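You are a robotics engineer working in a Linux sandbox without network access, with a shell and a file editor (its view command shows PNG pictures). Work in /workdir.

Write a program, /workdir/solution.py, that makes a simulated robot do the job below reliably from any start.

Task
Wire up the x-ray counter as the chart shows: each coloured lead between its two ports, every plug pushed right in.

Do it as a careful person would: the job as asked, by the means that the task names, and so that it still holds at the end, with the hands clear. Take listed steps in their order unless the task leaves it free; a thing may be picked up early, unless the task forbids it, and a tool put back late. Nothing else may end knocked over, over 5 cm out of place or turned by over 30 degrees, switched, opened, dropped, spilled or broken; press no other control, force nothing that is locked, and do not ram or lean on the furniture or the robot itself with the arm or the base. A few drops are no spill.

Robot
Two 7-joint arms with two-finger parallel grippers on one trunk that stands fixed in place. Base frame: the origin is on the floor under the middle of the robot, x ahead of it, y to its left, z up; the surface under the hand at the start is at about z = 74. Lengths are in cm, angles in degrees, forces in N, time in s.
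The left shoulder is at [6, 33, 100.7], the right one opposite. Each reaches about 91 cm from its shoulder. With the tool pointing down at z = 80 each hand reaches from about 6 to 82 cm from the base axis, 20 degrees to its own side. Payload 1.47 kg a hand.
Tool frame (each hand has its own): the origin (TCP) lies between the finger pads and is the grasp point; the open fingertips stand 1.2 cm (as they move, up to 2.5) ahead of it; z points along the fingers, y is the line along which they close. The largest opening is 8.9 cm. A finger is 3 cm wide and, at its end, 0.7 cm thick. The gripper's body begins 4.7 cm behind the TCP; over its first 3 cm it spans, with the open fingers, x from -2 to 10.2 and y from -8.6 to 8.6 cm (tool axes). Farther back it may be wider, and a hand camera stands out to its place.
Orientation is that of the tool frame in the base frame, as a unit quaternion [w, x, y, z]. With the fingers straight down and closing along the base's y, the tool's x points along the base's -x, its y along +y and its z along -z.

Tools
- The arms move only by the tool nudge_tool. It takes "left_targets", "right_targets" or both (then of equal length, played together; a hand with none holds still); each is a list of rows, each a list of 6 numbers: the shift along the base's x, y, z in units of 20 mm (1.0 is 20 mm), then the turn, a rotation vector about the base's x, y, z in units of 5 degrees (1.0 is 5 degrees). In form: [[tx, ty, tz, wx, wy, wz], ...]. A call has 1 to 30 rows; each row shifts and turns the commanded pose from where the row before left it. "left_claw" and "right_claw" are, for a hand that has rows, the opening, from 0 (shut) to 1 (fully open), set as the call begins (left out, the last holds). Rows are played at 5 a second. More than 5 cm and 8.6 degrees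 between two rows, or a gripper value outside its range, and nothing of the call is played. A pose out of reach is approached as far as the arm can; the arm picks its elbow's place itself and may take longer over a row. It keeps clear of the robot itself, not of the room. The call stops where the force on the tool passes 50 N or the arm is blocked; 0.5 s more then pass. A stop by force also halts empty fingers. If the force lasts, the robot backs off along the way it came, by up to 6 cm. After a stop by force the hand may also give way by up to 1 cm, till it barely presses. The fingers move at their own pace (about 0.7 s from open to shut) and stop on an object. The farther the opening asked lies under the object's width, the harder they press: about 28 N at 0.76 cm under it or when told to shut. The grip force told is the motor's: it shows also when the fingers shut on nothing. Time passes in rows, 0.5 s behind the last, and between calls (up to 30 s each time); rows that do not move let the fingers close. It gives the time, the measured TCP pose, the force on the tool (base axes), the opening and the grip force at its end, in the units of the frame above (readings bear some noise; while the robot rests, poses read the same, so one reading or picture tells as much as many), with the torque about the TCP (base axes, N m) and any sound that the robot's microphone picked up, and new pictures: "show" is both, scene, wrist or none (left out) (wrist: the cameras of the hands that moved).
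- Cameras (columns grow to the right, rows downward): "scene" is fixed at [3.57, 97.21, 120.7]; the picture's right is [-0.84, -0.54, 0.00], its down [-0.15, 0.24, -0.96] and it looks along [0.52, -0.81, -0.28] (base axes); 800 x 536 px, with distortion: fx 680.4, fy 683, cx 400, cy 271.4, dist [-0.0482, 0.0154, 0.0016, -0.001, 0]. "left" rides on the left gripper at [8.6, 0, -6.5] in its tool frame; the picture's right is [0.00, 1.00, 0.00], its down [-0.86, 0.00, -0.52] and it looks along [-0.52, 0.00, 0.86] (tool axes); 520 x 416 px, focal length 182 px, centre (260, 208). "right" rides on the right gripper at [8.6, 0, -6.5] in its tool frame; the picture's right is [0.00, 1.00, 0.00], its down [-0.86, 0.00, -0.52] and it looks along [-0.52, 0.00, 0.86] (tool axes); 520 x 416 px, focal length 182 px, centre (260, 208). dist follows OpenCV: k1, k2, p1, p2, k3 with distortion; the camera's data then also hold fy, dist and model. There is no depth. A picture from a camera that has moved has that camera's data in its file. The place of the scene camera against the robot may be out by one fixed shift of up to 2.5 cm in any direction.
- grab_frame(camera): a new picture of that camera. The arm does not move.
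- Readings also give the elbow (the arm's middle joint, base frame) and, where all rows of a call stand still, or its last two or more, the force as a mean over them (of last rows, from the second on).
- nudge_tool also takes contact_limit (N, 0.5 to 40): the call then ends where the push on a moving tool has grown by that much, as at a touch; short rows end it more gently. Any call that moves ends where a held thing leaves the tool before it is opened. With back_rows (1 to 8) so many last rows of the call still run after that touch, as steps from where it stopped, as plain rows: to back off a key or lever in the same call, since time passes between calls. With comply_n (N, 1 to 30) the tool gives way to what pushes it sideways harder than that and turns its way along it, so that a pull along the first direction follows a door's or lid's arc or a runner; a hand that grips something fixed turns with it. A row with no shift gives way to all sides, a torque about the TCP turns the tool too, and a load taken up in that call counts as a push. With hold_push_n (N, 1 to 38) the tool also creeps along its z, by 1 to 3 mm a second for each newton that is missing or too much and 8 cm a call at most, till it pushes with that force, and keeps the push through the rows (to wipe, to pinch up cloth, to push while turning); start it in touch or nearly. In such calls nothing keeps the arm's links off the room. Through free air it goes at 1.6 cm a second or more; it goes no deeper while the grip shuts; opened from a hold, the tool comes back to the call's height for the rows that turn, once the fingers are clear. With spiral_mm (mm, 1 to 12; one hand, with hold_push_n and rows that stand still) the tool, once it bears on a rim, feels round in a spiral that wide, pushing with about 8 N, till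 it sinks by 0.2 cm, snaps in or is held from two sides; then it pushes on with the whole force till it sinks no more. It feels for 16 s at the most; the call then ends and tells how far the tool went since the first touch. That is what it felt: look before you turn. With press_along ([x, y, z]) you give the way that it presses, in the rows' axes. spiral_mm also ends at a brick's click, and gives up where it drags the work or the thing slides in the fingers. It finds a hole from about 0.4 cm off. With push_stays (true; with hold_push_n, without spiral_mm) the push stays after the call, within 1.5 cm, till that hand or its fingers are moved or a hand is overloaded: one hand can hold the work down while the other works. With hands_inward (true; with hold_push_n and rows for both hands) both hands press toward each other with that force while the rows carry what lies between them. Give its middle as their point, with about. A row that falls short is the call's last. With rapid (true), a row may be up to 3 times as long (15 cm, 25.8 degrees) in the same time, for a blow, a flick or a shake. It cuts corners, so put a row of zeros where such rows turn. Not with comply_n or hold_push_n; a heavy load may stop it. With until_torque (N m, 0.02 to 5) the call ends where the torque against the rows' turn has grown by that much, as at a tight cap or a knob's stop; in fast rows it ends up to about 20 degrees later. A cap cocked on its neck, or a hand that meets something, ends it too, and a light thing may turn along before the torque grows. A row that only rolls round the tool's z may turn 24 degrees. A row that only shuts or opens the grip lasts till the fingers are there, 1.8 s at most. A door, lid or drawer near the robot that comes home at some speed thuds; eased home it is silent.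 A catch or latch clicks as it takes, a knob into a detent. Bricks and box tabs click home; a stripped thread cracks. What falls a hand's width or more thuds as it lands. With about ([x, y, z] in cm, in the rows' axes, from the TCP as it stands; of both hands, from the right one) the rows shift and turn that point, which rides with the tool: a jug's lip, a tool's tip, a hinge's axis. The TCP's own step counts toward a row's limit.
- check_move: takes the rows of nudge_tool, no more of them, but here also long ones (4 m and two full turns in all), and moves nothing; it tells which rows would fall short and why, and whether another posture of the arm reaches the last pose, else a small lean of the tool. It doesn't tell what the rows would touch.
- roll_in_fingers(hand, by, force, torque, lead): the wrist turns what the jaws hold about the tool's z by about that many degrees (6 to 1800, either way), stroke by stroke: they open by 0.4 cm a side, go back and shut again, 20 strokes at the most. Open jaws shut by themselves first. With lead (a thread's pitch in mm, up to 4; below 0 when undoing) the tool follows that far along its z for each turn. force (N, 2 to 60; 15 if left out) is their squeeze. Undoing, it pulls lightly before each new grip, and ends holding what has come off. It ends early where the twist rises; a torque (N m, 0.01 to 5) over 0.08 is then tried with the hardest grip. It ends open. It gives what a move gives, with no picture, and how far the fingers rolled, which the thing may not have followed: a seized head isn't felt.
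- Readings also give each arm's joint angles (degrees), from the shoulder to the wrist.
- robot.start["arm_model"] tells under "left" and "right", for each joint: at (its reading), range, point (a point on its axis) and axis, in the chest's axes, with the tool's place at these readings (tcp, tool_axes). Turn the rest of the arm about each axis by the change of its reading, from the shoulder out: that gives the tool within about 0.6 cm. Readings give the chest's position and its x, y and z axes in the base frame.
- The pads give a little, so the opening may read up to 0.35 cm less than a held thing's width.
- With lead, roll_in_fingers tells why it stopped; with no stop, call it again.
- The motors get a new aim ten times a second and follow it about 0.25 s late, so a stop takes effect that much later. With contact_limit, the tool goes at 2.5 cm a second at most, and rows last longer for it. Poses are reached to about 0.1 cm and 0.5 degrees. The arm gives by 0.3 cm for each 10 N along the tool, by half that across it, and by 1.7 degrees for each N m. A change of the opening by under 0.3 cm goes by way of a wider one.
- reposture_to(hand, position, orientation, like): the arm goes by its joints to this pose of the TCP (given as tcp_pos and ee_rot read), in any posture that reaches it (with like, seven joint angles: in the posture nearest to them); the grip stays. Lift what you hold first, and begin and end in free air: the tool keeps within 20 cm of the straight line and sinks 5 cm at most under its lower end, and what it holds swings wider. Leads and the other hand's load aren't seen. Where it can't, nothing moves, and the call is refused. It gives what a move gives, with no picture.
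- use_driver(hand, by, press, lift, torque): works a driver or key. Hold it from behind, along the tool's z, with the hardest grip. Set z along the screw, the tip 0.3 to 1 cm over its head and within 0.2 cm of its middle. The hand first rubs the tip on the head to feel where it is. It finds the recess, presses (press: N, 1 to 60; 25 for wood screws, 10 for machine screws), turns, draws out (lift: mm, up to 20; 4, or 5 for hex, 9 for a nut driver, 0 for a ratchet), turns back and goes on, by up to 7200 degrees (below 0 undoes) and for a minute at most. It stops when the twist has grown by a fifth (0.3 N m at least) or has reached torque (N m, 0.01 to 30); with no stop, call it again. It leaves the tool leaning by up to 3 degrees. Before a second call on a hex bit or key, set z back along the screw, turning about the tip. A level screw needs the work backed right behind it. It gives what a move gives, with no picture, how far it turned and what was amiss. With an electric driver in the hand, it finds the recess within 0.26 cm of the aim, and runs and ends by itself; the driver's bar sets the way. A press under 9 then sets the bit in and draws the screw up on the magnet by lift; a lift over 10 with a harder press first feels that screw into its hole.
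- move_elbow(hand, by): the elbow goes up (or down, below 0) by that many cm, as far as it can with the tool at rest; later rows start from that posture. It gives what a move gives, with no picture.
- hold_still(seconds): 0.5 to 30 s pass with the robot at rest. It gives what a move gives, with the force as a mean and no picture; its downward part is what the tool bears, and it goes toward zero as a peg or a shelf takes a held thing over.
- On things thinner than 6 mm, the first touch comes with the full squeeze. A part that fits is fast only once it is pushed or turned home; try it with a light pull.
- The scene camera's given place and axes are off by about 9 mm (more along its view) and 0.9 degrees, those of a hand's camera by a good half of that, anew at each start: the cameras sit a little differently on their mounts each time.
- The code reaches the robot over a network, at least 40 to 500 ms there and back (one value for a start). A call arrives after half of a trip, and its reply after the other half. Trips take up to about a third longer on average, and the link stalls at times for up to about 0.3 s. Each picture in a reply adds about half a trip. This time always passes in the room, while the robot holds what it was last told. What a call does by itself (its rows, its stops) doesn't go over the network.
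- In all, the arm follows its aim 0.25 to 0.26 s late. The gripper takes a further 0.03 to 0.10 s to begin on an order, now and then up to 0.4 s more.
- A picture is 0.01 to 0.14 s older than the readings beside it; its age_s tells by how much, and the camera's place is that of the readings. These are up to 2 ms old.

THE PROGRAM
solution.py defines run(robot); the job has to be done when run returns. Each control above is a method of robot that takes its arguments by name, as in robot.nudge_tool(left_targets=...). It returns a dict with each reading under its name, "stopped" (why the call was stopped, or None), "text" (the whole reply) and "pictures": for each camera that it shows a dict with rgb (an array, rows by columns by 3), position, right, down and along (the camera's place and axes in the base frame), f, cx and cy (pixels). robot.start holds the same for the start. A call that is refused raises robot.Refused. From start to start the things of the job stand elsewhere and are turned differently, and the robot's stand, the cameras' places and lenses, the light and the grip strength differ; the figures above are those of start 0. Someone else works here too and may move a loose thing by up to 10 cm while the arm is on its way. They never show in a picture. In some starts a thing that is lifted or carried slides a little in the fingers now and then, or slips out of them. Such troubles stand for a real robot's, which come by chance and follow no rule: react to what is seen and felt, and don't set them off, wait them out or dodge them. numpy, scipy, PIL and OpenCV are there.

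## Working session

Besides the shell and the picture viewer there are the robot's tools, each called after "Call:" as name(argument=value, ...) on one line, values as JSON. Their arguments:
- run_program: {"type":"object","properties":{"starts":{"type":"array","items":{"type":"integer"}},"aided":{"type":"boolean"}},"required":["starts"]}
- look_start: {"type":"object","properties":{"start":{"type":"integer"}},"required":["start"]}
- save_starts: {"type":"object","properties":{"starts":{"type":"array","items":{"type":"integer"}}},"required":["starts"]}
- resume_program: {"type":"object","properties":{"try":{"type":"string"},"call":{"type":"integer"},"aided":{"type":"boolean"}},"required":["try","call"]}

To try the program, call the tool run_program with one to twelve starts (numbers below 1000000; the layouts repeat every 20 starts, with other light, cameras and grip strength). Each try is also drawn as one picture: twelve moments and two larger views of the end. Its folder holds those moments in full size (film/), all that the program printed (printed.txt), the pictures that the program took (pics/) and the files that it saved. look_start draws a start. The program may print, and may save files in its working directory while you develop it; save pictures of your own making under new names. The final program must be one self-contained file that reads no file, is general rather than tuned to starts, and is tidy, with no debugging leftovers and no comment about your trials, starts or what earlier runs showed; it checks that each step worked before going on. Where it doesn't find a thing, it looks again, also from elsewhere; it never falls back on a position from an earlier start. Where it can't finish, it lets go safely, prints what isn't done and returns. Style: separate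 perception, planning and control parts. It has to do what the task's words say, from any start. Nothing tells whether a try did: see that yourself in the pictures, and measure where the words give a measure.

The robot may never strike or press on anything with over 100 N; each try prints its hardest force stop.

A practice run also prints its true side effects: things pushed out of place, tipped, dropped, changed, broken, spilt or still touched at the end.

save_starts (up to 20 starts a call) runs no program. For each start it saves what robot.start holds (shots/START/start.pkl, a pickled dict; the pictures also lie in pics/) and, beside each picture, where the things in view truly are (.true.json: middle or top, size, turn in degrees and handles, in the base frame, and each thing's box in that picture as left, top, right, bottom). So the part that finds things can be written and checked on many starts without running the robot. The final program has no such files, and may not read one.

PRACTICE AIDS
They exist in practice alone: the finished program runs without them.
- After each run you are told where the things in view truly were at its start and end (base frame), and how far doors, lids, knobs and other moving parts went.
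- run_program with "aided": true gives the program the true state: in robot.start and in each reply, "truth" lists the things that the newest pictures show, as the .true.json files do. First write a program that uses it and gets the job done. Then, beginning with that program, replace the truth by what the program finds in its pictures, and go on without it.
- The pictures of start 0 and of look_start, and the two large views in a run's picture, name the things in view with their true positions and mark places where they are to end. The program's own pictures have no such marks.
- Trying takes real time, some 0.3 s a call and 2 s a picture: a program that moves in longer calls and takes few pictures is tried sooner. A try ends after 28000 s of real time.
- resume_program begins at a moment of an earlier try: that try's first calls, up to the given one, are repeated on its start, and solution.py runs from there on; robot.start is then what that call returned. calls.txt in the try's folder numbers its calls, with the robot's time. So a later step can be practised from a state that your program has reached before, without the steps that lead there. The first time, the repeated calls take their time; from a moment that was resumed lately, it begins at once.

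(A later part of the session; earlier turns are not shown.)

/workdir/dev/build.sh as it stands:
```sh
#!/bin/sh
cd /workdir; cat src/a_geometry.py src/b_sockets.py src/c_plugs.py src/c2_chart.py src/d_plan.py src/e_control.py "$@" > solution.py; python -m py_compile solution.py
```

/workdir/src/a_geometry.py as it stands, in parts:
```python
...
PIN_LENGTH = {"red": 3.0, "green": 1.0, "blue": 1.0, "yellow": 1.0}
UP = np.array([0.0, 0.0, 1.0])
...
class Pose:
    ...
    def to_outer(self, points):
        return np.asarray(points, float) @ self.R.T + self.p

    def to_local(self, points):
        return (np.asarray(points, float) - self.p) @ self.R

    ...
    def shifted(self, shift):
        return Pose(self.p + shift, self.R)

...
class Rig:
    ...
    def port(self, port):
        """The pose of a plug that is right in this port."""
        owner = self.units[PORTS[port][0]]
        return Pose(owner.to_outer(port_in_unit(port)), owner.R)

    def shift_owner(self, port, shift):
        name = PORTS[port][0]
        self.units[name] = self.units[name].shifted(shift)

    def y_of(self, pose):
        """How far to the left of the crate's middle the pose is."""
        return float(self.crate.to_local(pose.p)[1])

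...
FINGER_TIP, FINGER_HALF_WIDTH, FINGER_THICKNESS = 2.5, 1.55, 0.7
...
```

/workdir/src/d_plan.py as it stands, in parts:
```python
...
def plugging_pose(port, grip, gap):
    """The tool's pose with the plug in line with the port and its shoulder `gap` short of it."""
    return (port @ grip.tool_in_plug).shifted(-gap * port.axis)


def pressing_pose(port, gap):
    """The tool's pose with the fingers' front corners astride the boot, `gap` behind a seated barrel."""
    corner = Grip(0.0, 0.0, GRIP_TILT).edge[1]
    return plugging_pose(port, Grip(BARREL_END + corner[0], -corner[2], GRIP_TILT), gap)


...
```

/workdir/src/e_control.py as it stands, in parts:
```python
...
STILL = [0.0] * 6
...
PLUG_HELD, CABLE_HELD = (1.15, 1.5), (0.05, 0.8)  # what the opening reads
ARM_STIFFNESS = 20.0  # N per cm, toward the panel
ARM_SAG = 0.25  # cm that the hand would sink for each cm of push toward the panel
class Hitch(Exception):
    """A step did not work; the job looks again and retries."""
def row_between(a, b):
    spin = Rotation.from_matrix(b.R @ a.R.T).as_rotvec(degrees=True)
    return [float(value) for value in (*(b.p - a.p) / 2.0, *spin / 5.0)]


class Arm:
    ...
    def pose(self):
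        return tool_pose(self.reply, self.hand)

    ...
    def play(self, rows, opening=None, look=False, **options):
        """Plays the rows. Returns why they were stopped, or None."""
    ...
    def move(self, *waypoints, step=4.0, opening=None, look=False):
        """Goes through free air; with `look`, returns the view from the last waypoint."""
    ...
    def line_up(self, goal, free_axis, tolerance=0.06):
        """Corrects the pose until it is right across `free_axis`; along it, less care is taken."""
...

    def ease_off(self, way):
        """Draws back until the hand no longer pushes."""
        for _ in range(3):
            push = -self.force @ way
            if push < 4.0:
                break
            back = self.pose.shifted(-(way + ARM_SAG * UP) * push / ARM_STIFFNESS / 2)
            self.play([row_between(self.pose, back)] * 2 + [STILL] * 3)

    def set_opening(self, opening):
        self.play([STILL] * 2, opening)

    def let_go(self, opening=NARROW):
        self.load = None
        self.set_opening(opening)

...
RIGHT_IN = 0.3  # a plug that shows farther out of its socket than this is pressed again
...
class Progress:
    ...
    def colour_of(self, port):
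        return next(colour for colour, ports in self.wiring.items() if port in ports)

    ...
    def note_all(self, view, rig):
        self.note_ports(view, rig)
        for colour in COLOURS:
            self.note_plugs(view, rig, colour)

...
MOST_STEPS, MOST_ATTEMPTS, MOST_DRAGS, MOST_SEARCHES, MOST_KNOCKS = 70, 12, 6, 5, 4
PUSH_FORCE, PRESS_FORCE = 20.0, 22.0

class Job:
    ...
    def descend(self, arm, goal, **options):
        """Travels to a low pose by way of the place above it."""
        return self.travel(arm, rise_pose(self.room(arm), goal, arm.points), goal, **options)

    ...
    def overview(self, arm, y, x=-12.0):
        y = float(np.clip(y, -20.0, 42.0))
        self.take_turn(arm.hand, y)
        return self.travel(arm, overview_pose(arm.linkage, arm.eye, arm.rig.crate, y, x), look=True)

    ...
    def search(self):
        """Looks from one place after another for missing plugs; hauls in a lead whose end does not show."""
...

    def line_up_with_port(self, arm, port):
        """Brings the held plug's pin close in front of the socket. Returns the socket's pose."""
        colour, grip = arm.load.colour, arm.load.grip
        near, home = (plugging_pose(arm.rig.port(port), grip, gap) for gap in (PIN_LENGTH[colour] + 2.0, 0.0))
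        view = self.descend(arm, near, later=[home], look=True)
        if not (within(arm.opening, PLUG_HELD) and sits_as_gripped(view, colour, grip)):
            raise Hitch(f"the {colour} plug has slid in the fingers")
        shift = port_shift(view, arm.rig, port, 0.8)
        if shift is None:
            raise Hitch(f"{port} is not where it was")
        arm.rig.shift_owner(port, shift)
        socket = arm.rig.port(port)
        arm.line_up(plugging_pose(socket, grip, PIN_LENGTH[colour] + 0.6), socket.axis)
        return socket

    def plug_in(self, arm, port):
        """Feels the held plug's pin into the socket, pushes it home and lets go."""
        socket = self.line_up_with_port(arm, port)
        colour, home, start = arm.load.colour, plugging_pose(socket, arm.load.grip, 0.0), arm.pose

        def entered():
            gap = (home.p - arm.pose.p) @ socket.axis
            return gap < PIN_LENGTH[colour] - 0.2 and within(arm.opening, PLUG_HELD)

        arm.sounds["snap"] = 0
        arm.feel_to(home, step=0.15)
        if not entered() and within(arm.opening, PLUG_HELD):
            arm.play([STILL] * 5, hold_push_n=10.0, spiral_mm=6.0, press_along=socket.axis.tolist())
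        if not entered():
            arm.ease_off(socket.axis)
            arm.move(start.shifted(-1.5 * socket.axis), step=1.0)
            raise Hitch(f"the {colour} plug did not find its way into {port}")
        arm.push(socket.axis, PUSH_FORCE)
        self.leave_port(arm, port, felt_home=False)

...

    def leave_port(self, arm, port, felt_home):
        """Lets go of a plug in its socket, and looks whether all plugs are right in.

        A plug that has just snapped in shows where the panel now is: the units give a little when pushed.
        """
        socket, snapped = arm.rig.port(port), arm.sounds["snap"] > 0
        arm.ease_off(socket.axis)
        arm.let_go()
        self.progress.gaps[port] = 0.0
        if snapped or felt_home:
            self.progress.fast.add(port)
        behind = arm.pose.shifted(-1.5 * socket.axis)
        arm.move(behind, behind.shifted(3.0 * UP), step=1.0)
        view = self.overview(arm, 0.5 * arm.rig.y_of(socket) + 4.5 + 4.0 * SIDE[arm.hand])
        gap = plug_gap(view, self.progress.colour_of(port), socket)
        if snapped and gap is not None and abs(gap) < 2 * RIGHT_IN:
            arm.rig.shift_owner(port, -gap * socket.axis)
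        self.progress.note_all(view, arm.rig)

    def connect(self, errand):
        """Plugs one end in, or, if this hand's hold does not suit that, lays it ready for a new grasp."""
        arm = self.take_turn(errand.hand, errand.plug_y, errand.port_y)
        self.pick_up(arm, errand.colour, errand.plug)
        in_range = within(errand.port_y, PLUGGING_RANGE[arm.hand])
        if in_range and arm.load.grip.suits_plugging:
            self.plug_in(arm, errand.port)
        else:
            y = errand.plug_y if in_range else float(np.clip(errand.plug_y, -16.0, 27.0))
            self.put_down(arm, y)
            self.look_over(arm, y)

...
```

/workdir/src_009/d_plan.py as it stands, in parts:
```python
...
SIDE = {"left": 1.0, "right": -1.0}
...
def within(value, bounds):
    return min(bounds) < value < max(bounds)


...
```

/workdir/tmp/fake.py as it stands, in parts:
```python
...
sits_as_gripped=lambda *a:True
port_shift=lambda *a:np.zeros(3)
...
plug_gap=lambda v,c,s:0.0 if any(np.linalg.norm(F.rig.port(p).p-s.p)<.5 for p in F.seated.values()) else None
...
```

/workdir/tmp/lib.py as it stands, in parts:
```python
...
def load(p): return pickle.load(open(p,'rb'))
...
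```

```bash
cd /workdir; cat > tmp/t_ins.py <<'E'
import sys,re,glob
for f in sorted(sum([glob.glob(f'/workdir/runs/{p}_*/log.txt') for p in sys.argv[1:]],[])):
    L=open(f).read().split('\n'); head=''
    for i,l in enumerate(L):
        if l.startswith('===== connect') or l.startswith('===== press'): head=l[6:]
        if "'hold_push_n': 2" in l:
            j=i+1; Fs=[re.search(r'F\[([^]]*)\]',l).group(1).split()]
            while 'g0 ' not in L[j] and ' g1 ' not in L[j]:
                Fs.append(re.search(r'F\[([^]]*)\]',L[j]).group(1).split()); j+=1
            spiral='spiral' in L[i-1]
            snap=[k-i for k in range(i-2,j+3) if 'snap' in L[k]]
            g=[x for x in L[j:j+12] if x.startswith('# plug_gap')]
            gap=float(re.search(r'gap (\S+) agree',g[0]).group(1).replace('None','nan')) if g else float('nan')
            pull=max(float(F[0]) for F in Fs)
            if spiral or pull>2 or not abs(gap)<0.15 or not snap: print(f[14:26],head[:40],'SPIRAL' if spiral else '','snap',snap,'gap',gap,' -> '.join(F[0]+'/'+F[2] for F in Fs))
E
python tmp/t_ins.py 015 017
```

```text
015_start100 connect yellow ANALYSER OUT left y19.8 SPIRAL snap [-1] gap 0.03 -18.6/2.3 -> -6.1/-1.1 -> -2.8/-0.8
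015_start100 connect red DETECTOR HV left y53.4  snap [0] gap -0.28 -11.4/-2.6 -> -3.8/-8.6
015_start100 connect green DETECTOR SIGNAL left y50.1 SPIRAL snap [-1] gap 0.03 -20.3/6.1 -> -2.5/-1.5
015_start101 connect blue ANALYSER IN left y25.0 SPIRAL snap [-1] gap -0.05 -18.7/3.2 -> -7.8/1.7 -> -2.2/-0.2
015_start101 connect red DETECTOR HV left y54.8  snap [0] gap -0.27 -12.4/-0.1 -> -3.1/-7.3
015_start101 connect green DETECTOR SIGNAL left y50.2 SPIRAL snap [-1] gap -0.02 -19.5/4.6 -> -2.7/-2.1
015_start102 connect yellow COUNTER IN right y-13.8 SPIRAL snap [-1] gap -0.06 -20.1/5.1 -> -3.3/-0.3
015_start102 connect red HV SUPPLY OUT right y11.2  snap [] gap 0.88 -12.3/-2. -> -8.4/-6.2 -> -2.7/-5.6
015_start102 connect green DETECTOR SIGNAL left y50.5 SPIRAL snap [-1] gap 0.06 -19.5/5.8 -> -6./1.2 -> 0.3/-2.7
015_start103 connect blue AMPLIFIER OUT right y-8.1 SPIRAL snap [0] gap 0.05 -19./3.8 -> -3.6/-0.4
015_start103 connect yellow COUNTER IN right y-13.6 SPIRAL snap [-1] gap -0.1 -19.7/5.5 -> -2.8/-0.7
015_start104 connect red HV SUPPLY OUT right y11.3 SPIRAL snap [0] gap -0.04 -15.1/-0.8 -> -5.6/-3.7 -> -2.8/-4.
015_start104 connect red DETECTOR HV left y55.0  snap [0] gap -0.17 -11.9/-1. -> -3.6/-6.3
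015_start105 press_home HV SUPPLY OUT  snap [] gap -0.1 -19.7/2.3
015_start105 connect red DETECTOR HV left y50.1  snap [0] gap -0.16 -11.4/-2.9 -> -4.8/-7.8 -> -2.2/-11.1
015_start105 connect green DETECTOR SIGNAL left y50.2 SPIRAL snap [-1] gap 0.0 -20.2/5.6 -> -2.8/-1.6
015_start106 connect yellow COUNTER IN right y-13.7 SPIRAL snap [-1] gap -0.05 -19.2/4.4 -> -5.6/-0.9 -> 0.2/-3.
015_start106 connect yellow ANALYSER OUT left y19.8 SPIRAL snap [-1] gap 0.07 -18.2/2.9 -> -7.6/-0.9 -> -3.3/0.7
015_start106 connect red DETECTOR HV left y54.8 SPIRAL snap [0] gap -0.02 -16./2.1 -> -5.4/-2.1 -> 0.3/-6.
015_start107 connect blue ANALYSER IN left y24.1 SPIRAL snap [-1] gap -0.0 -19./3.1 -> -5.9/-0.1 -> -1.8/-2.4
015_start107 connect red DETECTOR HV left y54.9  snap [0] gap -0.18 -11.4/-2.8 -> -3.5/-8.7
015_start108 connect green AMPLIFIER IN right y-10.4 SPIRAL snap [0] gap 0.13 -18.9/4. -> -4.2/-2. -> -2.1/-3.7
015_start108 connect blue AMPLIFIER OUT right y-8.7 SPIRAL snap [-1] gap 0.32 -19.2/4.2 -> -5.2/-0.7 -> -2.2/-3.3
015_start108 connect yellow COUNTER IN right y-13.8 SPIRAL snap [-1] gap 0.05 -19.7/5.6 -> -3.2/-0.
015_start108 connect red HV SUPPLY OUT right y11.2 SPIRAL snap [0] gap -0.06 -14.4/-2. -> -9./-3.3 -> -3./-5.
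015_start109 connect red HV SUPPLY OUT right y9.7  snap [0] gap 0.24 -12.3/-1.8 -> -11.2/-5.3 -> -2.1/-5.4
015_start109 connect red DETECTOR HV left y50.4  snap [] gap 1.01 -12.7/-0.3 -> -2.9/-8.4
015_start109 press_home DETECTOR HV  snap [0] gap -0.23 -12.1/-0.9 -> -2.2/-6.1
015_start109 connect green DETECTOR SIGNAL left y50.2  snap [0] gap -0.09 -17.2/3.9 -> -5.8/-1.6 -> 4.6/-8.3
015_start110 connect yellow COUNTER IN right y-13.7 SPIRAL snap [-1] gap 0.01 -19.3/4.2 -> -2.5/-3.1
015_start110 connect blue ANALYSER IN left y21.8 SPIRAL snap [-1] gap 0.07 -18.8/2. -> -5.5/-1.3 -> -1.5/-2.9
015_start110 connect red HV SUPPLY OUT right y11.4  snap [] gap 0.99 -12.7/-2.3 -> -9.1/-5.3 -> -1.8/-5.1
015_start110 connect green DETECTOR SIGNAL left y50.2 SPIRAL snap [-1] gap -0.07 -20./5.8 -> -4.6/-1. -> 0./-3.2
015_start111 connect green AMPLIFIER IN right y-11.4 SPIRAL snap [-1] gap 0.08 -17.9/3.4 -> -4.2/-1. -> -1.8/-1.8
015_start111 connect red DETECTOR HV left y54.8  snap [0] gap -0.22 -11.3/-1.1 -> -5.1/-5.8 -> -2.4/-8.6
015_start111 connect green DETECTOR SIGNAL left y50.1 SPIRAL snap [-1] gap -0.17 -17.9/3. -> -3.2/-3.4
017_start124 connect blue ANALYSER IN left y24.5 SPIRAL snap [-1] gap -0.01 -18.9/2.6 -> -7.4/-0.5 -> -1.6/-2.
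017_start124 connect red DETECTOR HV left y54.8  snap [0] gap -0.21 -11.6/-3. -> -5.2/-7.8 -> -1.3/-9.2
017_start124 connect green DETECTOR SIGNAL left y50.0 SPIRAL snap [-1] gap -0.09 -19.6/5.8 -> -3.7/0.1
017_start125 connect blue ANALYSER IN left y24.4 SPIRAL snap [-1] gap 0.04 -18.1/1.4 -> -6.7/-1.8 -> -1.3/-3.6
017_start125 connect red HV SUPPLY OUT right y11.2  snap [] gap 0.3 -12.8/-3. -> -7./-5.4 -> -2.5/-7.1
017_start125 connect red DETECTOR HV left y47.9  snap [0] gap -0.2 -11.6/-1.4 -> -6.9/-5.5 -> -2.3/-7.2
017_start125 connect green DETECTOR SIGNAL left y50.3 SPIRAL snap [-1] gap 0.21 -21.3/10.1 -> 8.7/-11.6
017_start126 connect green AMPLIFIER IN right y-10.2 SPIRAL snap [-1] gap 0.07 -19.3/3.9 -> -2.6/-1.2
017_start126 connect yellow COUNTER IN right y-13.8 SPIRAL snap [-1] gap 0.07 -19.6/5.2 -> -3.6/-0.
017_start126 connect yellow ANALYSER OUT left y19.9 SPIRAL snap [0] gap 0.09 -17.5/1.7 -> -8.8/0.2 -> -2.7/-0.5
017_start126 connect blue ANALYSER IN left y25.0  snap [0] gap 0.15 -16.3/0.5 -> -7.1/-1.4 -> -2.5/-4.1
017_start126 connect red DETECTOR HV left y50.0  snap [] gap 0.72 -11.1/-4.9 -> -8.2/-7.2 -> 0.6/-11.6
017_start126 press_home DETECTOR HV  snap [0] gap -0.21 -17.8/2.6
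017_start127 connect green AMPLIFIER IN right y-10.3 SPIRAL snap [-1] gap 0.02 -18.8/3.3 -> -5.3/-0.5 -> -2.3/-3.8
017_start127 connect yellow COUNTER IN right y-13.8 SPIRAL snap [-1] gap 0.1 -19.6/6. -> -4.5/0.5 -> -0.9/-2.
017_start128 connect yellow COUNTER IN right y-13.8 SPIRAL snap [-1] gap 0.0 -19.5/4.8 -> -1.9/-4.6
017_start128 connect yellow ANALYSER OUT left y19.7 SPIRAL snap [0] gap -0.03 -17./0.4 -> -6.3/-3.7 -> -1.4/-5.
017_start128 connect blue ANALYSER IN left y22.8 SPIRAL snap [-1] gap 0.04 -19.1/4.2 -> -7.2/-0.6 -> -2./-3.1
017_start128 connect red HV SUPPLY OUT right y11.1  snap [0] gap 0.15 -12.1/-2.6 -> -10.7/-3.7 -> -2.2/-4.9
017_start128 connect red DETECTOR HV left y54.8  snap [0] gap -0.16 -11.4/-2.9 -> -2.7/-10.6
017_start129 connect blue ANALYSER IN left y24.9 SPIRAL snap [-1] gap -0.04 -19.3/3.7 -> -4.1/-1. -> -1.8/-4.4
017_start129 connect red DETECTOR HV left y50.0 SPIRAL snap [0] gap -0.14 -15.4/1. -> -5.8/-4.7 -> -2./-6.6
017_start129 connect green DETECTOR SIGNAL left y50.4 SPIRAL snap [0] gap -0.04 -20./5.9 -> 4.9/-6.1
017_start130 connect blue AMPLIFIER OUT right y-8.6 SPIRAL snap [-1] gap 0.17 -19.2/3.9 -> -3.3/-2.
017_start130 connect yellow ANALYSER OUT left y19.5 SPIRAL snap [-1] gap 0.02 -18.8/3. -> -5.8/-0.1 -> -1.9/-2.1
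017_start131 connect yellow ANALYSER OUT left y19.8 SPIRAL snap [-1] gap 0.06 -19.3/3.8 -> -4.9/0. -> -1.9/-2.
017_start131 connect red DETECTOR HV left y54.8  snap [0] gap -0.21 -12.5/-0.5 -> -2.2/-7.4
017_start131 connect green DETECTOR SIGNAL left y50.7 SPIRAL snap [-1] gap -0.07 -20./5.9 -> -2.8/-1.
017_start132 connect blue AMPLIFIER OUT right y-8.6 SPIRAL snap [-1] gap 0.09 -18.6/2.2 -> -2.2/-4.4
017_start132 connect yellow ANALYSER OUT left y20.2 SPIRAL snap [-1] gap 0.1 -18.7/2.5 -> -7./0.7 -> -0.5/-1.6
017_start132 connect red DETECTOR HV left y54.8 SPIRAL snap [0] gap -0.01 -15.5/1.8 -> -4.2/-4.1 -> -0.2/-4.8
017_start132 connect green DETECTOR SIGNAL left y50.1 SPIRAL snap [-1] gap -0.09 -19.4/4.7 -> -6.2/0.8 -> 0.6/-3.5
017_start133 connect green AMPLIFIER IN right y-10.3 SPIRAL snap [0] gap -0.0 -18.4/2.4 -> -4.6/-1. -> -2.5/-3.9
017_start133 connect red HV SUPPLY OUT right y11.3 SPIRAL snap [0] gap -0.01 -14.8/-0.4 -> -8.2/-1.4 -> -2.6/-3.7
017_start134 connect blue ANALYSER IN left y24.7 SPIRAL snap [-1] gap 0.14 -18.9/3.6 -> -6.3/0. -> -2.4/0.2
017_start135 connect yellow COUNTER IN right y-13.8 SPIRAL snap [-1] gap 0.04 -19.2/4.8 -> -6./-0.9 -> -2.9/-1.5
```

```bash
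cd /workdir; python - <<'E'
p='src/d_plan.py'; s=open(p).read()
s=s.replace('''def pressing_pose(port, gap):
''','''def sighting_poses(eye, port, grip, gap):
    """Poses before a port from which its socket should show between the fingers, the likeliest first."""
    tool = plugging_pose(port, grip, gap)
    slit = np.array([-FINGER_HALF_WIDTH / 2, 0.0, 0.0])
    camera, socket = eye.mount.to_outer(eye.error[:3]) - slit, tool.to_local(port.p) - slit
    aside = -camera[1] * socket[0] / camera[0]
    return [tool.shifted((aside + extra) * tool.R[:, 1]) for extra in (0.0, 0.4, -0.4)]


def pressing_pose(port, gap):
''',1)
open(p,'w').write(s)

p='src/e_control.py'; s=open(p).read()
old=s[s.index('    def line_up_with_port'):s.index('    def plug_in')]
new='''    def line_up_with_port(self, arm, port):
        """Brings the held plug's pin close in front of the socket. Returns the socket's pose."""
        colour, grip, expected = arm.load.colour, arm.load.grip, arm.rig.port(port)
        near, *beside = sighting_poses(arm.eye, expected, grip, PIN_LENGTH[colour] + 2.0)
        view = self.descend(arm, near, later=[plugging_pose(expected, grip, 0.0)], look=True)
        if not (within(arm.opening, PLUG_HELD) and sits_as_gripped(view, colour, grip)):
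            raise Hitch(f"the {colour} plug has slid in the fingers")
        while (shift := port_shift(view, arm.rig, port, 0.8)) is None:
            if not beside:
                raise Hitch(f"{port} is not where it was")
            view = arm.move(beside.pop(), step=1.0, look=True)
        arm.rig.shift_owner(port, shift)
        socket = arm.rig.port(port)
        arm.line_up(plugging_pose(socket, grip, PIN_LENGTH[colour] + 0.6), socket.axis)
        return socket

'''
s=s.replace(old,new,1)
old=s[s.index('    def leave_port'):s.index('    def connect')]
new='''    def leave_port(self, arm, port, felt_home):
        """Lets go of a plug in its socket, and looks whether all plugs are right in.

        A plug that has just snapped in shows where the panel now is: the units give a little when pushed.
        If it was tugged since, or seems to stand out even slightly, it will be pressed once more.
        """
        socket, snapped = arm.rig.port(port), arm.sounds["snap"] > 0
        arm.ease_off(socket.axis)
        tugged = arm.force @ socket.axis > TUG_FORCE
        arm.let_go()
        self.progress.gaps[port] = 0.0
        behind = arm.pose.shifted(-1.5 * socket.axis)
        arm.move(behind, behind.shifted(3.0 * UP), step=1.0)
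        view = self.overview(arm, 0.5 * arm.rig.y_of(socket) + 4.5 + 4.0 * SIDE[arm.hand])
        gap = plug_gap(view, self.progress.colour_of(port), socket) or 0.0
        if felt_home or (snapped and not tugged and gap < RIGHT_IN / 2):
            self.progress.fast.add(port)
        if snapped and abs(gap) < 2 * RIGHT_IN:
            arm.rig.shift_owner(port, -gap * socket.axis)
        self.progress.note_all(view, arm.rig)

'''
s=s.replace(old,new,1)
s=s.replace('PUSH_FORCE, PRESS_FORCE = 20.0, 22.0','PUSH_FORCE, PRESS_FORCE, TUG_FORCE = 20.0, 22.0, 2.5',1)
old=s[s.index('    def ease_off'):s.index('    def set_opening')]
new='''    def ease_off(self, way):
        """Draws back until the hand barely pushes; in stages, so as not to end up pulling."""
        for _ in range(4):
            push = -self.force @ way
            if push < 5.5:
                break
            back = self.pose.shifted(-(way + ARM_SAG * UP) * 0.65 * push / ARM_STIFFNESS / 2)
            self.play([row_between(self.pose, back)] * 2 + [STILL] * 3)

'''
s=s.replace(old,new,1)
open(p,'w').write(s)
E
cat > dev/x4.py <<'E'


TUG_FORCE = -100.0
E
sh dev/build.sh dev/tail.py dev/x4.py;  awk 'length>120{print FILENAME": "FNR": "length}' src/*.py; python tmp/fake.py 14 | head -3; grep -a -A14 "'hold_push_n': 22" runs/017_start126/log.txt | sed 's/ q\[[^]]*\]//' | cut -c1-170 | head -8; grep -a -A3 "'hold_push_n': 20" runs/017_start13[01]/log.txt | grep -v "^--" | sed 's/ q\[[^]]*\]//; s/^[^ ]*//' | cut -c1-130 | head -40
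```

```text
== 14 [43.8  -7.62 74.8 ] 1.0
Done: all four leads are right in their ports.
  sim 500 cpu 49 swings 5 near 20
  212 t 711.4 l n12 p[-4.51 27.79  6.94] a[-0.5 14.2  0.8] F[-17.8  -0.6   2.6] w0.80 g0 ey33 {'hold_push_n': 22.0}  ['heard: snap']
  213 t 713.4 l n 5 p[-4.56 27.76  6.98] a[-0.3 15.3  0.5] F[-6.3  0.1 -1.8] w0.80 g0 ey33   
  214 t 715.4 l n 5 p[-4.59 27.77  7.14] a[-0.2 15.9  0.3] F[-2.6 -0.1 -1.4] w0.80 g0 ey33   
  215 t 717.0 l n 2 p[-4.51 27.77  7.23] a[-0.2 15.9  0.3] F[-0.8  0.3 -0.2] w2.48 g0 ey33   
  216 t 719.6 l n 8 p[-5.84 27.64 10.15] a[-0.2 15.9  0.3] F[ 0.1  0.2 -0.2] w2.48 g0 ey35   
  217 t 722.1 l n 7 p[-4.61 22.59 21.  ] a[ 0.3 -9.9 -0.3] F[-0.3 -0.1  0.2] w2.48 g0 ey34  PIC 217 
# plug_gap red y28 gap -0.21 agree 0.88
# plug_gap red y28 gap -0.0 agree 0.88
   66 t 213.2 r n12 p[-2.36 -2.16  7.21] a[ 0.6 14.4 -0.8] F[-15.    3.5  -0.4] w1.38 g25 ey-29 {'hold_push_n': 20.0}  ['heard: sn
   67 t 214.9 r n 5 p[-2.38 -2.17  7.26] a[ 0.4 15.2 -0.5] F[-6.3  4.1 -4.6] w1.38 g25 ey-29   
   68 t 216.6 r n 5 p[-2.39 -2.17  7.31] a[ 0.1 15.6 -0.2] F[-0.4  3.4 -4.2] w1.38 g25 ey-29   
   69 t 218.3 r n 2 p[-2.39 -2.16  7.31] a[ 0.1 15.6 -0.2] F[-0.2  0.  -0.1] w2.46 g0 ey-29   
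   87 t 276.9 r n12 p[-2.19 -6.47  7.27] a[ 0.7 11.4  2.5] F[-19.2   0.3   3.9] w1.35 g24 ey-31 {'hold_push_n': 20.0}  
   88 t 278.6 r n 5 p[-2.24 -6.49  7.22] a[ 0.6 12.6  2.9] F[-3.3  2.3 -2. ] w1.35 g26 ey-31   
   89 t 280.3 r n 2 p[-2.26 -6.49  7.23] a[ 0.6 12.5  2.9] F[-0.2  0.1 -0.1] w2.48 g0 ey-31   
   90 t 282.6 r n 8 p[-3.59 -6.52 10.46] a[ 0.5 13.2  2.7] F[-0.2 -0.2  0.3] w2.48 g0 ey-32   
  106 t 328.5 r n12 p[ -2.54 -10.67   7.15] a[ 0.4 14.  -0.6] F[-16.1   0.1   0.6] w1.36 g25 ey-31 {'hold_push_n': 20.0}  ['heard:
  107 t 330.2 r n 5 p[ -2.57 -10.68   7.13] a[ 0.3 14.9 -0.4] F[-6.5  0.7 -1.2] w1.36 g24 ey-31   
  108 t 331.9 r n 5 p[ -2.58 -10.69   7.14] a[ 0.2 15.4 -0.1] F[-2.5  1.2 -3.6] w1.36 g25 ey-32   
  109 t 333.6 r n 2 p[ -2.58 -10.69   7.14] a[ 0.2 15.4 -0.1] F[-0.  -0.2 -0.2] w2.50 g0 ey-32   
  133 t 399.2 l n12 p[-2.31  1.94  7.2 ] a[-0.8 13.4  4.6] F[-18.8   4.6   3. ] w1.40 g25 ey24 {'hold_push_n': 20.0}  
  134 t 400.9 l n 5 p[-2.34  1.96  7.16] a[-0.5 14.5  4. ] F[-5.8 -0.1 -0.1] w1.33 g25 ey24   
  135 t 402.6 l n 5 p[-2.34  1.97  7.16] a[-0.7 14.3  3.9] F[-1.9 -1.6 -2.1] w1.33 g26 ey24   
  136 t 403.9 l n 2 p[-2.24  2.01  7.25] a[-0.5 14.8  4.1] F[-0.3 -0.  -0.8] w2.50 g0 ey24   
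  152 t 448.5 l n12 p[-2.45  6.25  7.28] a[-0.2 14.2  0.5] F[-15.2   5.   -0.2] w1.39 g26 ey29 {'hold_push_n': 20.0}  ['heard: sna
  153 t 450.2 l n 5 p[-2.46  6.28  7.28] a[-0.2 14.9  0.1] F[-7.8  1.2 -4.7] w1.36 g25 ey29   
  154 t 451.9 l n 5 p[-2.48  6.28  7.28] a[ 0.2 15.3 -0. ] F[-2.6  1.3 -3.7] w1.36 g25 ey28   
  155 t 453.6 l n 2 p[-2.48  6.28  7.28] a[ 0.2 15.3 -0. ] F[ 0.  -0.1  0. ] w2.49 g0 ey29   
  170 t 500.7 r n12 p[-2.45 12.75  7.36] a[ 0.5 14.2 -0.6] F[-11.9   0.3  -2.7] w1.40 g25 ey-25 {'hold_push_n': 20.0}  ['heard: sn
  171 t 502.4 r n 5 p[-2.45 12.73  7.35] a[ 0.4 14.4 -0.3] F[-10.1   2.2  -5.6] w1.40 g26 ey-25   
  172 t 504.1 r n 5 p[-2.48 12.7   7.36] a[ 0.4 15.2  0.1] F[-0.   5.1 -6.8] w1.40 g25 ey-25   
  173 t 505.8 r n 2 p[-2.48 12.71  7.33] a[ 0.4 15.2  0.1] F[ 0.1  0.1 -0.3] w2.50 g0 ey-25   
  188 t 548.8 l n12 p[-2.35 27.64  7.07] a[-0.6 14.4  0.5] F[-11.6   0.4  -2.2] w1.38 g25 ey31 {'hold_push_n': 20.0}  ['heard: sna
  189 t 550.5 l n 5 p[-2.36 27.65  7.06] a[-0.5 14.6  0.1] F[-6.3 -0.4 -6.8] w1.38 g25 ey30   
  190 t 552.2 l n 5 p[-2.39 27.64  7.11] a[-0.3 15.3  0. ] F[ -1.4  -0.6 -12.7] w1.38 g25 ey30   
  191 t 554.3 l n 2 p[-2.37 27.62  7.12] a[-0.2 15.4  0. ] F[-0.6  0.2 -0.7] w2.47 g0 ey30   
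  207 t 597.3 l n12 p[-2.3  32.22  7.02] a[-0.5 14.2  0.4] F[-16.8   0.1   1. ] w1.35 g24 ey32 {'hold_push_n': 20.0}  ['heard: sna
  208 t 599.0 l n 5 p[-2.32 32.22  6.98] a[-0.2 14.9  0.3] F[-5.1  0.6 -3.4] w1.35 g25 ey32   
  209 t 600.7 l n 5 p[-2.33 32.22  6.98] a[-0.2 15.1  0.1] F[-2.2  0.6 -6.8] w1.35 g25 ey32   
  210 t 602.8 l n 2 p[-2.31 32.21  7.  ] a[-0.2 15.1  0.1] F[-0.7  0.  -0.6] w2.51 g0 ey32   
   69 t 213.1 r n12 p[-2.61 -2.09  7.24] a[ 0.  14.5 -0.7] F[-16.8  -1.1   1. ] w1.40 g27 ey-27 {'hold_push_n': 20.0}  ['heard: sn
   70 t 214.8 r n 5 p[-2.64 -2.11  7.23] a[-0.2 15.3  0. ] F[-6.9  0.  -1.2] w1.40 g28 ey-28   
   71 t 216.6 r n 5 p[-2.66 -2.13  7.28] a[-0.2 15.7  0.3] F[-0.6  2.5 -4.2] w1.40 g28 ey-28   
   72 t 218.5 r n 2 p[-2.66 -2.13  7.28] a[-0.2 15.7  0.3] F[-0. -0.  0.] w2.48 g0 ey-28   
  102 t 306.1 r n12 p[-2.53 -6.28  7.16] a[ 0.2 15.3 -0.7] F[-17.1  -1.6   2.8] w1.39 g28 ey-31 {'hold_push_n': 20.0}  ['heard: sn
  103 t 307.8 r n 5 p[-2.55 -6.31  7.13] a[ 0.3 15.9 -0.2] F[-5.9  0.7 -0.7] w1.39 g28 ey-30   
  104 t 309.5 r n 5 p[-2.58 -6.31  7.12] a[ 0.1 16.6 -0.2] F[ 0.9  1.1 -5. ] w1.39 g28 ey-30   
  105 t 311.6 r n 2 p[-2.57 -6.31  7.14] a[ 0.1 16.4 -0.2] F[-0.1  0.1 -0.1] w2.48 g0 ey-30   
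```

Call:
run_program(starts=[134,125,128,124,129,118], aided=false)

```text
start 134: the program ran to its end; ended at 900 s after 319 calls; force stops 0; side effects: none; picture: runs/018_start134/film.png
truly, at the start (base frame, cm): red lead middle [34.4, 8.4, 75.1]; red plug middle [34.2, 29.7, 75.5], turned 1.0 degrees; red plug middle [34.6, -12.9, 75.5], turned 1.0 degrees; green lead middle [27.1, 1.3, 75.1]; green plug middle [26.7, 31.1, 75.5], turned 2.0 degrees; green plug middle [27.4, -28.5, 75.5], turned 1.0 degrees; blue lead middle [38.2, -4.6, 75.1]; blue plug middle [38.0, 13.7, 75.5], turned 1.0 degrees; blue plug middle [38.4, -22.9, 75.5], turned 1.0 degrees; yellow lead middle [30.8, -1.7, 75.1]; yellow plug middle [30.6, 16.6, 75.5], turned -180.0 degrees; yellow plug middle [31.0, -19.9, 75.5], turned 1.0 degrees; module crate middle [50.8, -7.5, 82.8], turned -89.0 degrees; point detector middle [51.0, 22.6, 80.1], turned -89.0 degrees
truly, at the end (base frame, cm): red lead middle [32.8, 13.7, 77.5]; red plug middle [43.9, 20.2, 79.8], turned -89.0 degrees; red plug middle [44.0, 5.2, 79.8], turned -91.0 degrees; green lead middle [31.7, 9.7, 76.8]; green plug middle [42.9, 24.8, 79.7], turned -77.0 degrees; green plug middle [43.1, -9.7, 79.8], turned 119.0 degrees; blue lead middle [34.3, -6.4, 77.2]; blue plug middle [43.0, -1.2, 79.8], turned -86.0 degrees; blue plug middle [43.1, -13.9, 79.7], turned 101.0 degrees; yellow lead middle [34.1, -11.1, 77.6]; yellow plug middle [43.1, -5.4, 79.8], turned -89.0 degrees; yellow plug middle [43.2, -18.2, 79.7], turned 119.0 degrees; point detector middle [51.4, 22.6, 80.1], turned -89.0 degrees; module crate middle [51.0, -7.5, 82.8], turned -89.0 degrees; counter board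 middle [41.5, 1.4, 75.4], turned -89.0 degrees
Done: all four leads are right in their ports.
sim 900.2 real 1171 grip 28.0

start 125: the program ran to its end; ended at 902 s after 362 calls; force stops 0; side effects: none; picture: runs/018_start125/film.png
truly, at the start (base frame, cm): red lead middle [39.7, 14.0, 75.1]; red plug middle [39.7, 35.3, 75.5], turned 0.0 degrees; red plug middle [39.7, -7.3, 75.5], turned 0.0 degrees; green lead middle [32.3, 7.0, 75.1]; green plug middle [32.3, 36.8, 75.5], turned 1.0 degrees; green plug middle [32.3, -22.8, 75.5], turned 0.0 degrees; blue lead middle [43.4, 1.0, 75.1]; blue plug middle [43.4, 19.3, 75.5], turned 0.0 degrees; blue plug middle [43.4, -17.3, 75.5], turned 0.0 degrees; yellow lead middle [36.0, 4.0, 75.1]; yellow plug middle [36.0, 22.3, 75.5], turned 180.0 degrees; yellow plug middle [36.0, -14.3, 75.5], turned 0.0 degrees; module crate middle [55.9, -2.0, 82.8], turned -90.0 degrees; counter board middle [46.5, 7.0, 75.4], turned -90.0 degrees
truly, at the end (base frame, cm): red lead middle [38.1, 19.4, 77.6]; red plug middle [49.3, 25.7, 79.8], turned -90.0 degrees; red plug middle [49.2, 10.8, 79.8], turned -90.0 degrees; green lead middle [36.9, 15.4, 76.9]; green plug middle [48.2, 30.3, 79.8], turned -75.0 degrees; green plug middle [48.2, -4.1, 79.8], turned 99.0 degrees; blue lead middle [39.4, -0.9, 77.2]; blue plug middle [48.2, 4.4, 79.7], turned -89.0 degrees; blue plug middle [48.2, -8.3, 79.7], turned 121.0 degrees; yellow lead middle [39.2, -5.2, 77.6]; yellow plug middle [48.2, 0.2, 79.8], turned -89.0 degrees; yellow plug middle [48.2, -12.6, 79.7], turned -114.0 degrees; point detector middle [56.8, 28.0, 80.1], turned -90.0 degrees; module crate middle [56.1, -2.0, 82.8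], turned -90.0 degrees; counter board middle [46.7, 7.0, 75.4], turned -90.0 degrees; wiring chart middle [78.7, 42.2, 87.3], turned -91.0 degrees
Trying again: the blue plug has slid in the fingers.
Done: all four leads are right in their ports.
sim 901.8 real 1248 grip 28.0

start 128: the program ran to its end; ended at 870 s after 352 calls; force stops 0; side effects: none; picture: runs/018_start128/film.png
truly, at the start (base frame, cm): red lead middle [38.7, 8.5, 75.1]; red plug middle [38.1, 29.8, 75.5], turned 2.0 degrees; red plug middle [39.4, -12.8, 75.5], turned 2.0 degrees; green lead middle [31.6, 1.2, 75.1]; green plug middle [30.7, 31.0, 75.5], turned 4.0 degrees; green plug middle [32.5, -28.5, 75.5], turned 2.0 degrees; blue lead middle [42.8, -4.4, 75.1]; blue plug middle [42.3, 13.9, 75.5], turned 2.0 degrees; blue plug middle [43.4, -22.7, 75.5], turned 2.0 degrees; yellow lead middle [35.4, -1.7, 75.1]; yellow plug middle [34.8, 16.6, 75.5], turned -179.0 degrees; yellow plug middle [35.9, -19.9, 75.5], turned 2.0 degrees; module crate middle [55.4, -7.0, 82.8], turned -88.0 degrees; point detector middle [55.1, 23.0, 80.1], turned -88.0 degrees; counter board middle [45.8, 1.7, 75.4], turned -88.0 degrees
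truly, at the end (base frame, cm): red lead middle [37.0, 13.9, 77.6]; red plug middle [47.9, 20.5, 79.8], turned -89.0 degrees; red plug middle [48.3, 5.5, 79.8], turned -88.0 degrees; green lead middle [35.4, 9.3, 76.8]; green plug middle [46.8, 25.0, 79.8], turned -82.0 degrees; green plug middle [47.8, -9.4, 79.8], turned 170.0 degrees; blue lead middle [38.9, -6.1, 77.2]; blue plug middle [47.5, -0.9, 79.8], turned -83.0 degrees; blue plug middle [47.9, -13.6, 79.7], turned 101.0 degrees; yellow lead middle [38.9, -10.6, 77.6]; yellow plug middle [47.6, -5.1, 79.8], turned -85.0 degrees; yellow plug middle [48.0, -17.9, 79.7], turned 154.0 degrees; point detector middle [55.4, 23.0, 80.1], turned -88.0 degrees; module crate middle [55.6, -7.0, 82.8], turned -88.0 degrees; counter board middle [45.9, 1.7, 75.4], turned -88.0 degrees; wiring chart middle [77.4, 38.7, 87.3], turned -88.0 degrees
Trying again: the yellow plug has slid in the fingers.
Done: all four leads are right in their ports.
sim 870.1 real 1163 grip 24.0

start 124: the program ran to its end; ended at 850 s after 307 calls; force stops 0; side effects: none; picture: runs/018_start124/film.png
truly, at the start (base frame, cm): red lead middle [44.7, 4.0, 75.1]; red plug middle [44.7, 25.3, 75.5], turned 0.0 degrees; red plug middle [44.7, -17.3, 75.5], turned 0.0 degrees; green lead middle [37.3, -3.0, 75.1]; green plug middle [37.3, 26.8, 75.5], turned 1.0 degrees; green plug middle [37.3, -32.8, 75.5], turned 0.0 degrees; blue lead middle [48.4, -9.0, 75.1]; blue plug middle [48.4, 9.3, 75.5], turned 0.0 degrees; blue plug middle [48.4, -27.3, 75.5], turned 0.0 degrees; yellow lead middle [41.0, -6.0, 75.1]; yellow plug middle [41.0, 12.3, 75.5], turned 180.0 degrees; yellow plug middle [41.0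, -24.3, 75.5], turned 0.0 degrees; module crate middle [60.9, -12.0, 82.8], turned -90.0 degrees; counter board middle [51.5, -3.0, 75.4], turned -90.0 degrees
truly, at the end (base frame, cm): red lead middle [43.1, 9.1, 77.9]; red plug middle [54.3, 15.7, 79.8], turned 91.0 degrees; red plug middle [54.2, 0.8, 79.8], turned 83.0 degrees; green lead middle [41.6, 5.3, 76.8]; green plug middle [53.3, 20.4, 79.8], turned -91.0 degrees; green plug middle [53.2, -14.1, 79.7], turned -152.0 degrees; blue lead middle [44.3, -10.8, 77.3]; blue plug middle [53.2, -5.6, 79.8], turned -84.0 degrees; blue plug middle [53.2, -18.3, 79.7], turned 104.0 degrees; yellow lead middle [44.2, -15.4, 77.6]; yellow plug middle [53.2, -9.8, 79.8], turned -89.0 degrees; yellow plug middle [53.2, -22.7, 79.8], turned 138.0 degrees; point detector middle [61.8, 18.0, 80.1], turned -90.0 degrees; module crate middle [61.1, -12.0, 82.8], turned -90.0 degrees; counter board middle [51.7, -3.0, 75.4], turned -90.0 degrees
Done: all four leads are right in their ports.
sim 849.6 real 1101 grip 23.3

start 129: the program ran to its end; ended at 1125 s after 407 calls; force stops 0; side effects: none; picture: runs/018_start129/film.png
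truly, at the start (base frame, cm): red lead middle [44.0, 18.2, 75.1]; red plug middle [43.7, 39.5, 75.5], turned 1.0 degrees; red plug middle [44.3, -3.1, 75.5], turned 1.0 degrees; green lead middle [36.7, 11.1, 75.1]; green plug middle [36.3, 40.8, 75.5], turned 3.0 degrees; green plug middle [37.1, -18.7, 75.5], turned 1.0 degrees; blue lead middle [47.9, 5.2, 75.1]; blue plug middle [47.7, 23.5, 75.5], turned 1.0 degrees; blue plug middle [48.2, -13.1, 75.5], turned 1.0 degrees; yellow lead middle [40.5, 8.1, 75.1]; yellow plug middle [40.2, 26.4, 75.5], turned -180.0 degrees; yellow plug middle [40.7, -10.2, 75.5], turned 1.0 degrees; module crate middle [60.4, 2.4, 82.8], turned -89.0 degrees; point detector middle [60.6, 32.4, 80.1], turned -89.0 degrees; counter board middle [50.9, 11.3, 75.4], turned -89.0 degrees
truly, at the end (base frame, cm): red lead middle [45.0, 24.8, 78.1]; red plug middle [53.6, 30.0, 79.8], turned 89.0 degrees; red plug middle [53.6, 15.0, 79.8], turned 89.0 degrees; green lead middle [40.4, 19.0, 76.8]; green plug middle [52.5, 34.6, 79.8], turned -86.0 degrees; green plug middle [52.8, 0.2, 79.8], turned 134.0 degrees; blue lead middle [43.9, 3.5, 77.2]; blue plug middle [52.7, 8.7, 79.8], turned -77.0 degrees; blue plug middle [52.8, -4.1, 79.7], turned 100.0 degrees; yellow lead middle [43.8, -1.3, 77.6]; yellow plug middle [52.7, 4.4, 79.8], turned -86.0 degrees; yellow plug middle [52.9, -8.4, 79.7], turned 104.0 degrees; point detector middle [61.0, 32.4, 80.1], turned -89.0 degrees; module crate middle [60.7, 2.4, 82.8], turned -89.0 degrees; counter board middle [51.1, 11.3, 75.4], turned -89.0 degrees
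Trying again: the green plug has slid in the fingers.
Trying again: the green plug has slid in the fingers.
Trying again: the red plug is not where it was.
Done: all four leads are right in their ports.
sim 1125.0 real 1426 grip 28.0

start 118: the program ran to its end; ended at 857 s after 341 calls; force stops 0; side effects: none; picture: runs/018_start118/film.png
truly, at the start (base frame, cm): red lead middle [34.7, 4.0, 75.1]; red plug middle [34.7, 25.3, 75.5], turned 0.0 degrees; red plug middle [34.7, -17.3, 75.5], turned 0.0 degrees; green lead middle [27.3, -3.0, 75.1]; green plug middle [27.3, 26.8, 75.5], turned 1.0 degrees; green plug middle [27.3, -32.8, 75.5], turned 0.0 degrees; blue lead middle [38.4, -9.0, 75.1]; blue plug middle [38.4, 9.3, 75.5], turned 0.0 degrees; blue plug middle [38.4, -27.3, 75.5], turned 0.0 degrees; yellow lead middle [31.0, -6.0, 75.1]; yellow plug middle [31.0, 12.3, 75.5], turned 180.0 degrees; yellow plug middle [31.0, -24.3, 75.5], turned 0.0 degrees; module crate middle [50.9, -12.0, 82.8], turned -90.0 degrees; point detector middle [51.5, 18.0, 80.1], turned -90.0 degrees; counter board middle [41.5, -3.0, 75.4], turned -90.0 degrees
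truly, at the end (base frame, cm): red lead middle [33.2, 9.2, 77.8]; red plug middle [44.3, 15.7, 79.8], turned 90.0 degrees; red plug middle [44.2, 0.7, 79.8], turned 90.0 degrees; green lead middle [31.8, 5.2, 76.9]; green plug middle [43.3, 20.4, 79.8], turned -91.0 degrees; green plug middle [43.2, -14.1, 79.8], turned -171.0 degrees; blue lead middle [34.4, -10.8, 77.3]; blue plug middle [43.2, -5.6, 79.8], turned -89.0 degrees; blue plug middle [43.2, -18.4, 79.8], turned -124.0 degrees; yellow lead middle [34.2, -15.4, 77.6]; yellow plug middle [43.2, -9.8, 79.8], turned -89.0 degrees; yellow plug middle [43.2, -22.7, 79.7], turned 134.0 degrees; point detector middle [51.8, 18.0, 80.1], turned -90.0 degrees; module crate middle [51.1, -12.0, 82.8], turned -90.0 degrees; counter board middle [41.7, -3.0, 75.4], turned -90.0 degrees
Trying again: the blue plug has slid in the fingers.
Done: all four leads are right in their ports.
sim 856.6 real 1173 grip 27.7
```

```bash
cd /workdir; for r in runs/018_*; do echo $r press $(grep -ac "===== press_home" $r/log.txt) none $(grep -a "port_shift" $r/log.txt | grep -c None) ; done; python - <<'E'
import re,glob,numpy as np
ends=[];zs=[]
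for f in glob.glob('/workdir/runs/018_*/log.txt'):
    L=open(f).read().split('\n')
    for i,l in enumerate(L):
        if "'hold_push_n': 20" in l:
            j=i
            while float(re.search(r' w(\S+)',L[j+1]).group(1))<2: j+=1
            F=list(map(float,re.search(r'F\[([^]]*)\]',L[j]).group(1).split())); ends.append(F[0]); zs.append(F[2])
print('Fx at release',np.sort(ends).round(1)); print('Fz',np.percentile(zs,[0,10,50,100]))
for p in ('015','017','018'):
    v=[]
    for f in glob.glob(f'/workdir/runs/{p}_*/log.txt'):
        v+=[float(x) for x in re.findall(r'sits_as_gripped \w+ d \S+ \S+ \S+ px (\S+)',open(f).read())]
    print(p,len(v),np.percentile(v,[0,5,25,50,75,95,100]).round(1))
E
grep -a -B1 "sits_as_gripped False" runs/018_*/log.txt | sed 's/ q\[[^]]*\]//' | cut -c6-160
```

```text
runs/018_start118 press 8 none 1
runs/018_start124 press 8 none 0
runs/018_start125 press 8 none 0
runs/018_start128 press 8 none 0
runs/018_start129 press 8 none 0
runs/018_start134 press 8 none 0
Fx at release [-5.5 -5.3 -5.2 -5.2 -5.2 -5.1 -5.1 -4.7 -4.7 -4.7 -4.6 -4.5 -4.4 -4.4
 -4.4 -4.2 -4.1 -4.1 -4.1 -4.1 -3.8 -3.8 -3.8 -3.8 -3.8 -3.6 -3.6 -3.6
 -3.6 -3.6 -3.6 -3.5 -3.5 -3.4 -3.4 -3.3 -3.2 -3.1 -2.9 -2.7 -2.7 -2.6
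 -2.5 -2.4 -2.4 -2.4 -2.3 -1.6]
Fz [-12.4   -6.26  -3.1    1.3 ]
015 102 [-4.9 -1.7 -0.5 -0.1  0.4  1.1  2.4]
017 100 [-2.6 -1.4 -0.3  0.1  0.4  1.1  2. ]
018 53 [-3.2 -1.8 -0.8 -0.2  0.1  0.9  1.2]
018_start118/log.txt-  203 t 541.8 l n23 p[-5.42  6.24  7.19] a[-0.1 16.  -0.1] F[ 0.3  0.  -0. ] w1.36 g28 ey28  PIC 203 
018_start118/log.txt:# sits_as_gripped False d -0.05 0.24 -2.5 px -2.5 agree 0.85

018_start125/log.txt-  216 t 569.1 l n19 p[-5.44  6.45  7.15] a[-0.1 16.4  0. ] F[-0.   0.  -0.1] w1.39 g28 ey29  PIC 216 
018_start125/log.txt:# sits_as_gripped False d 0.09 0.25 0.0 px -3.2 agree 0.84

018_start128/log.txt-  175 t 463.5 l n23 p[-5.69  1.47  7.36] a[ 1.6 15.8 -0.1] F[ 0.4 -0.2  0. ] w1.36 g24 ey25  PIC 175 
018_start128/log.txt:# sits_as_gripped False d -0.20 0.29 -9.6 px -0.2 agree 0.89

018_start129/log.txt-   65 t 211.8 r n23 p[-5.33 -1.84  7.09] a[ 0.7 15.6  0.2] F[ 0.1  0.2 -0.3] w1.39 g28 ey-29  PIC 065 
018_start129/log.txt:# sits_as_gripped False d 0.06 0.46 -9.2 px -1.0 agree 0.82

018_start129/log.txt-   80 t 268.2 r n22 p[-5.47 -2.16  7.35] a[ 0.5 16.2  0.2] F[ 0.2 -0.2 -0.5] w1.40 g27 ey-28  PIC 080 
018_start129/log.txt:# sits_as_gripped False d 0.13 0.62 -10.5 px -1.2 agree 0.83
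```

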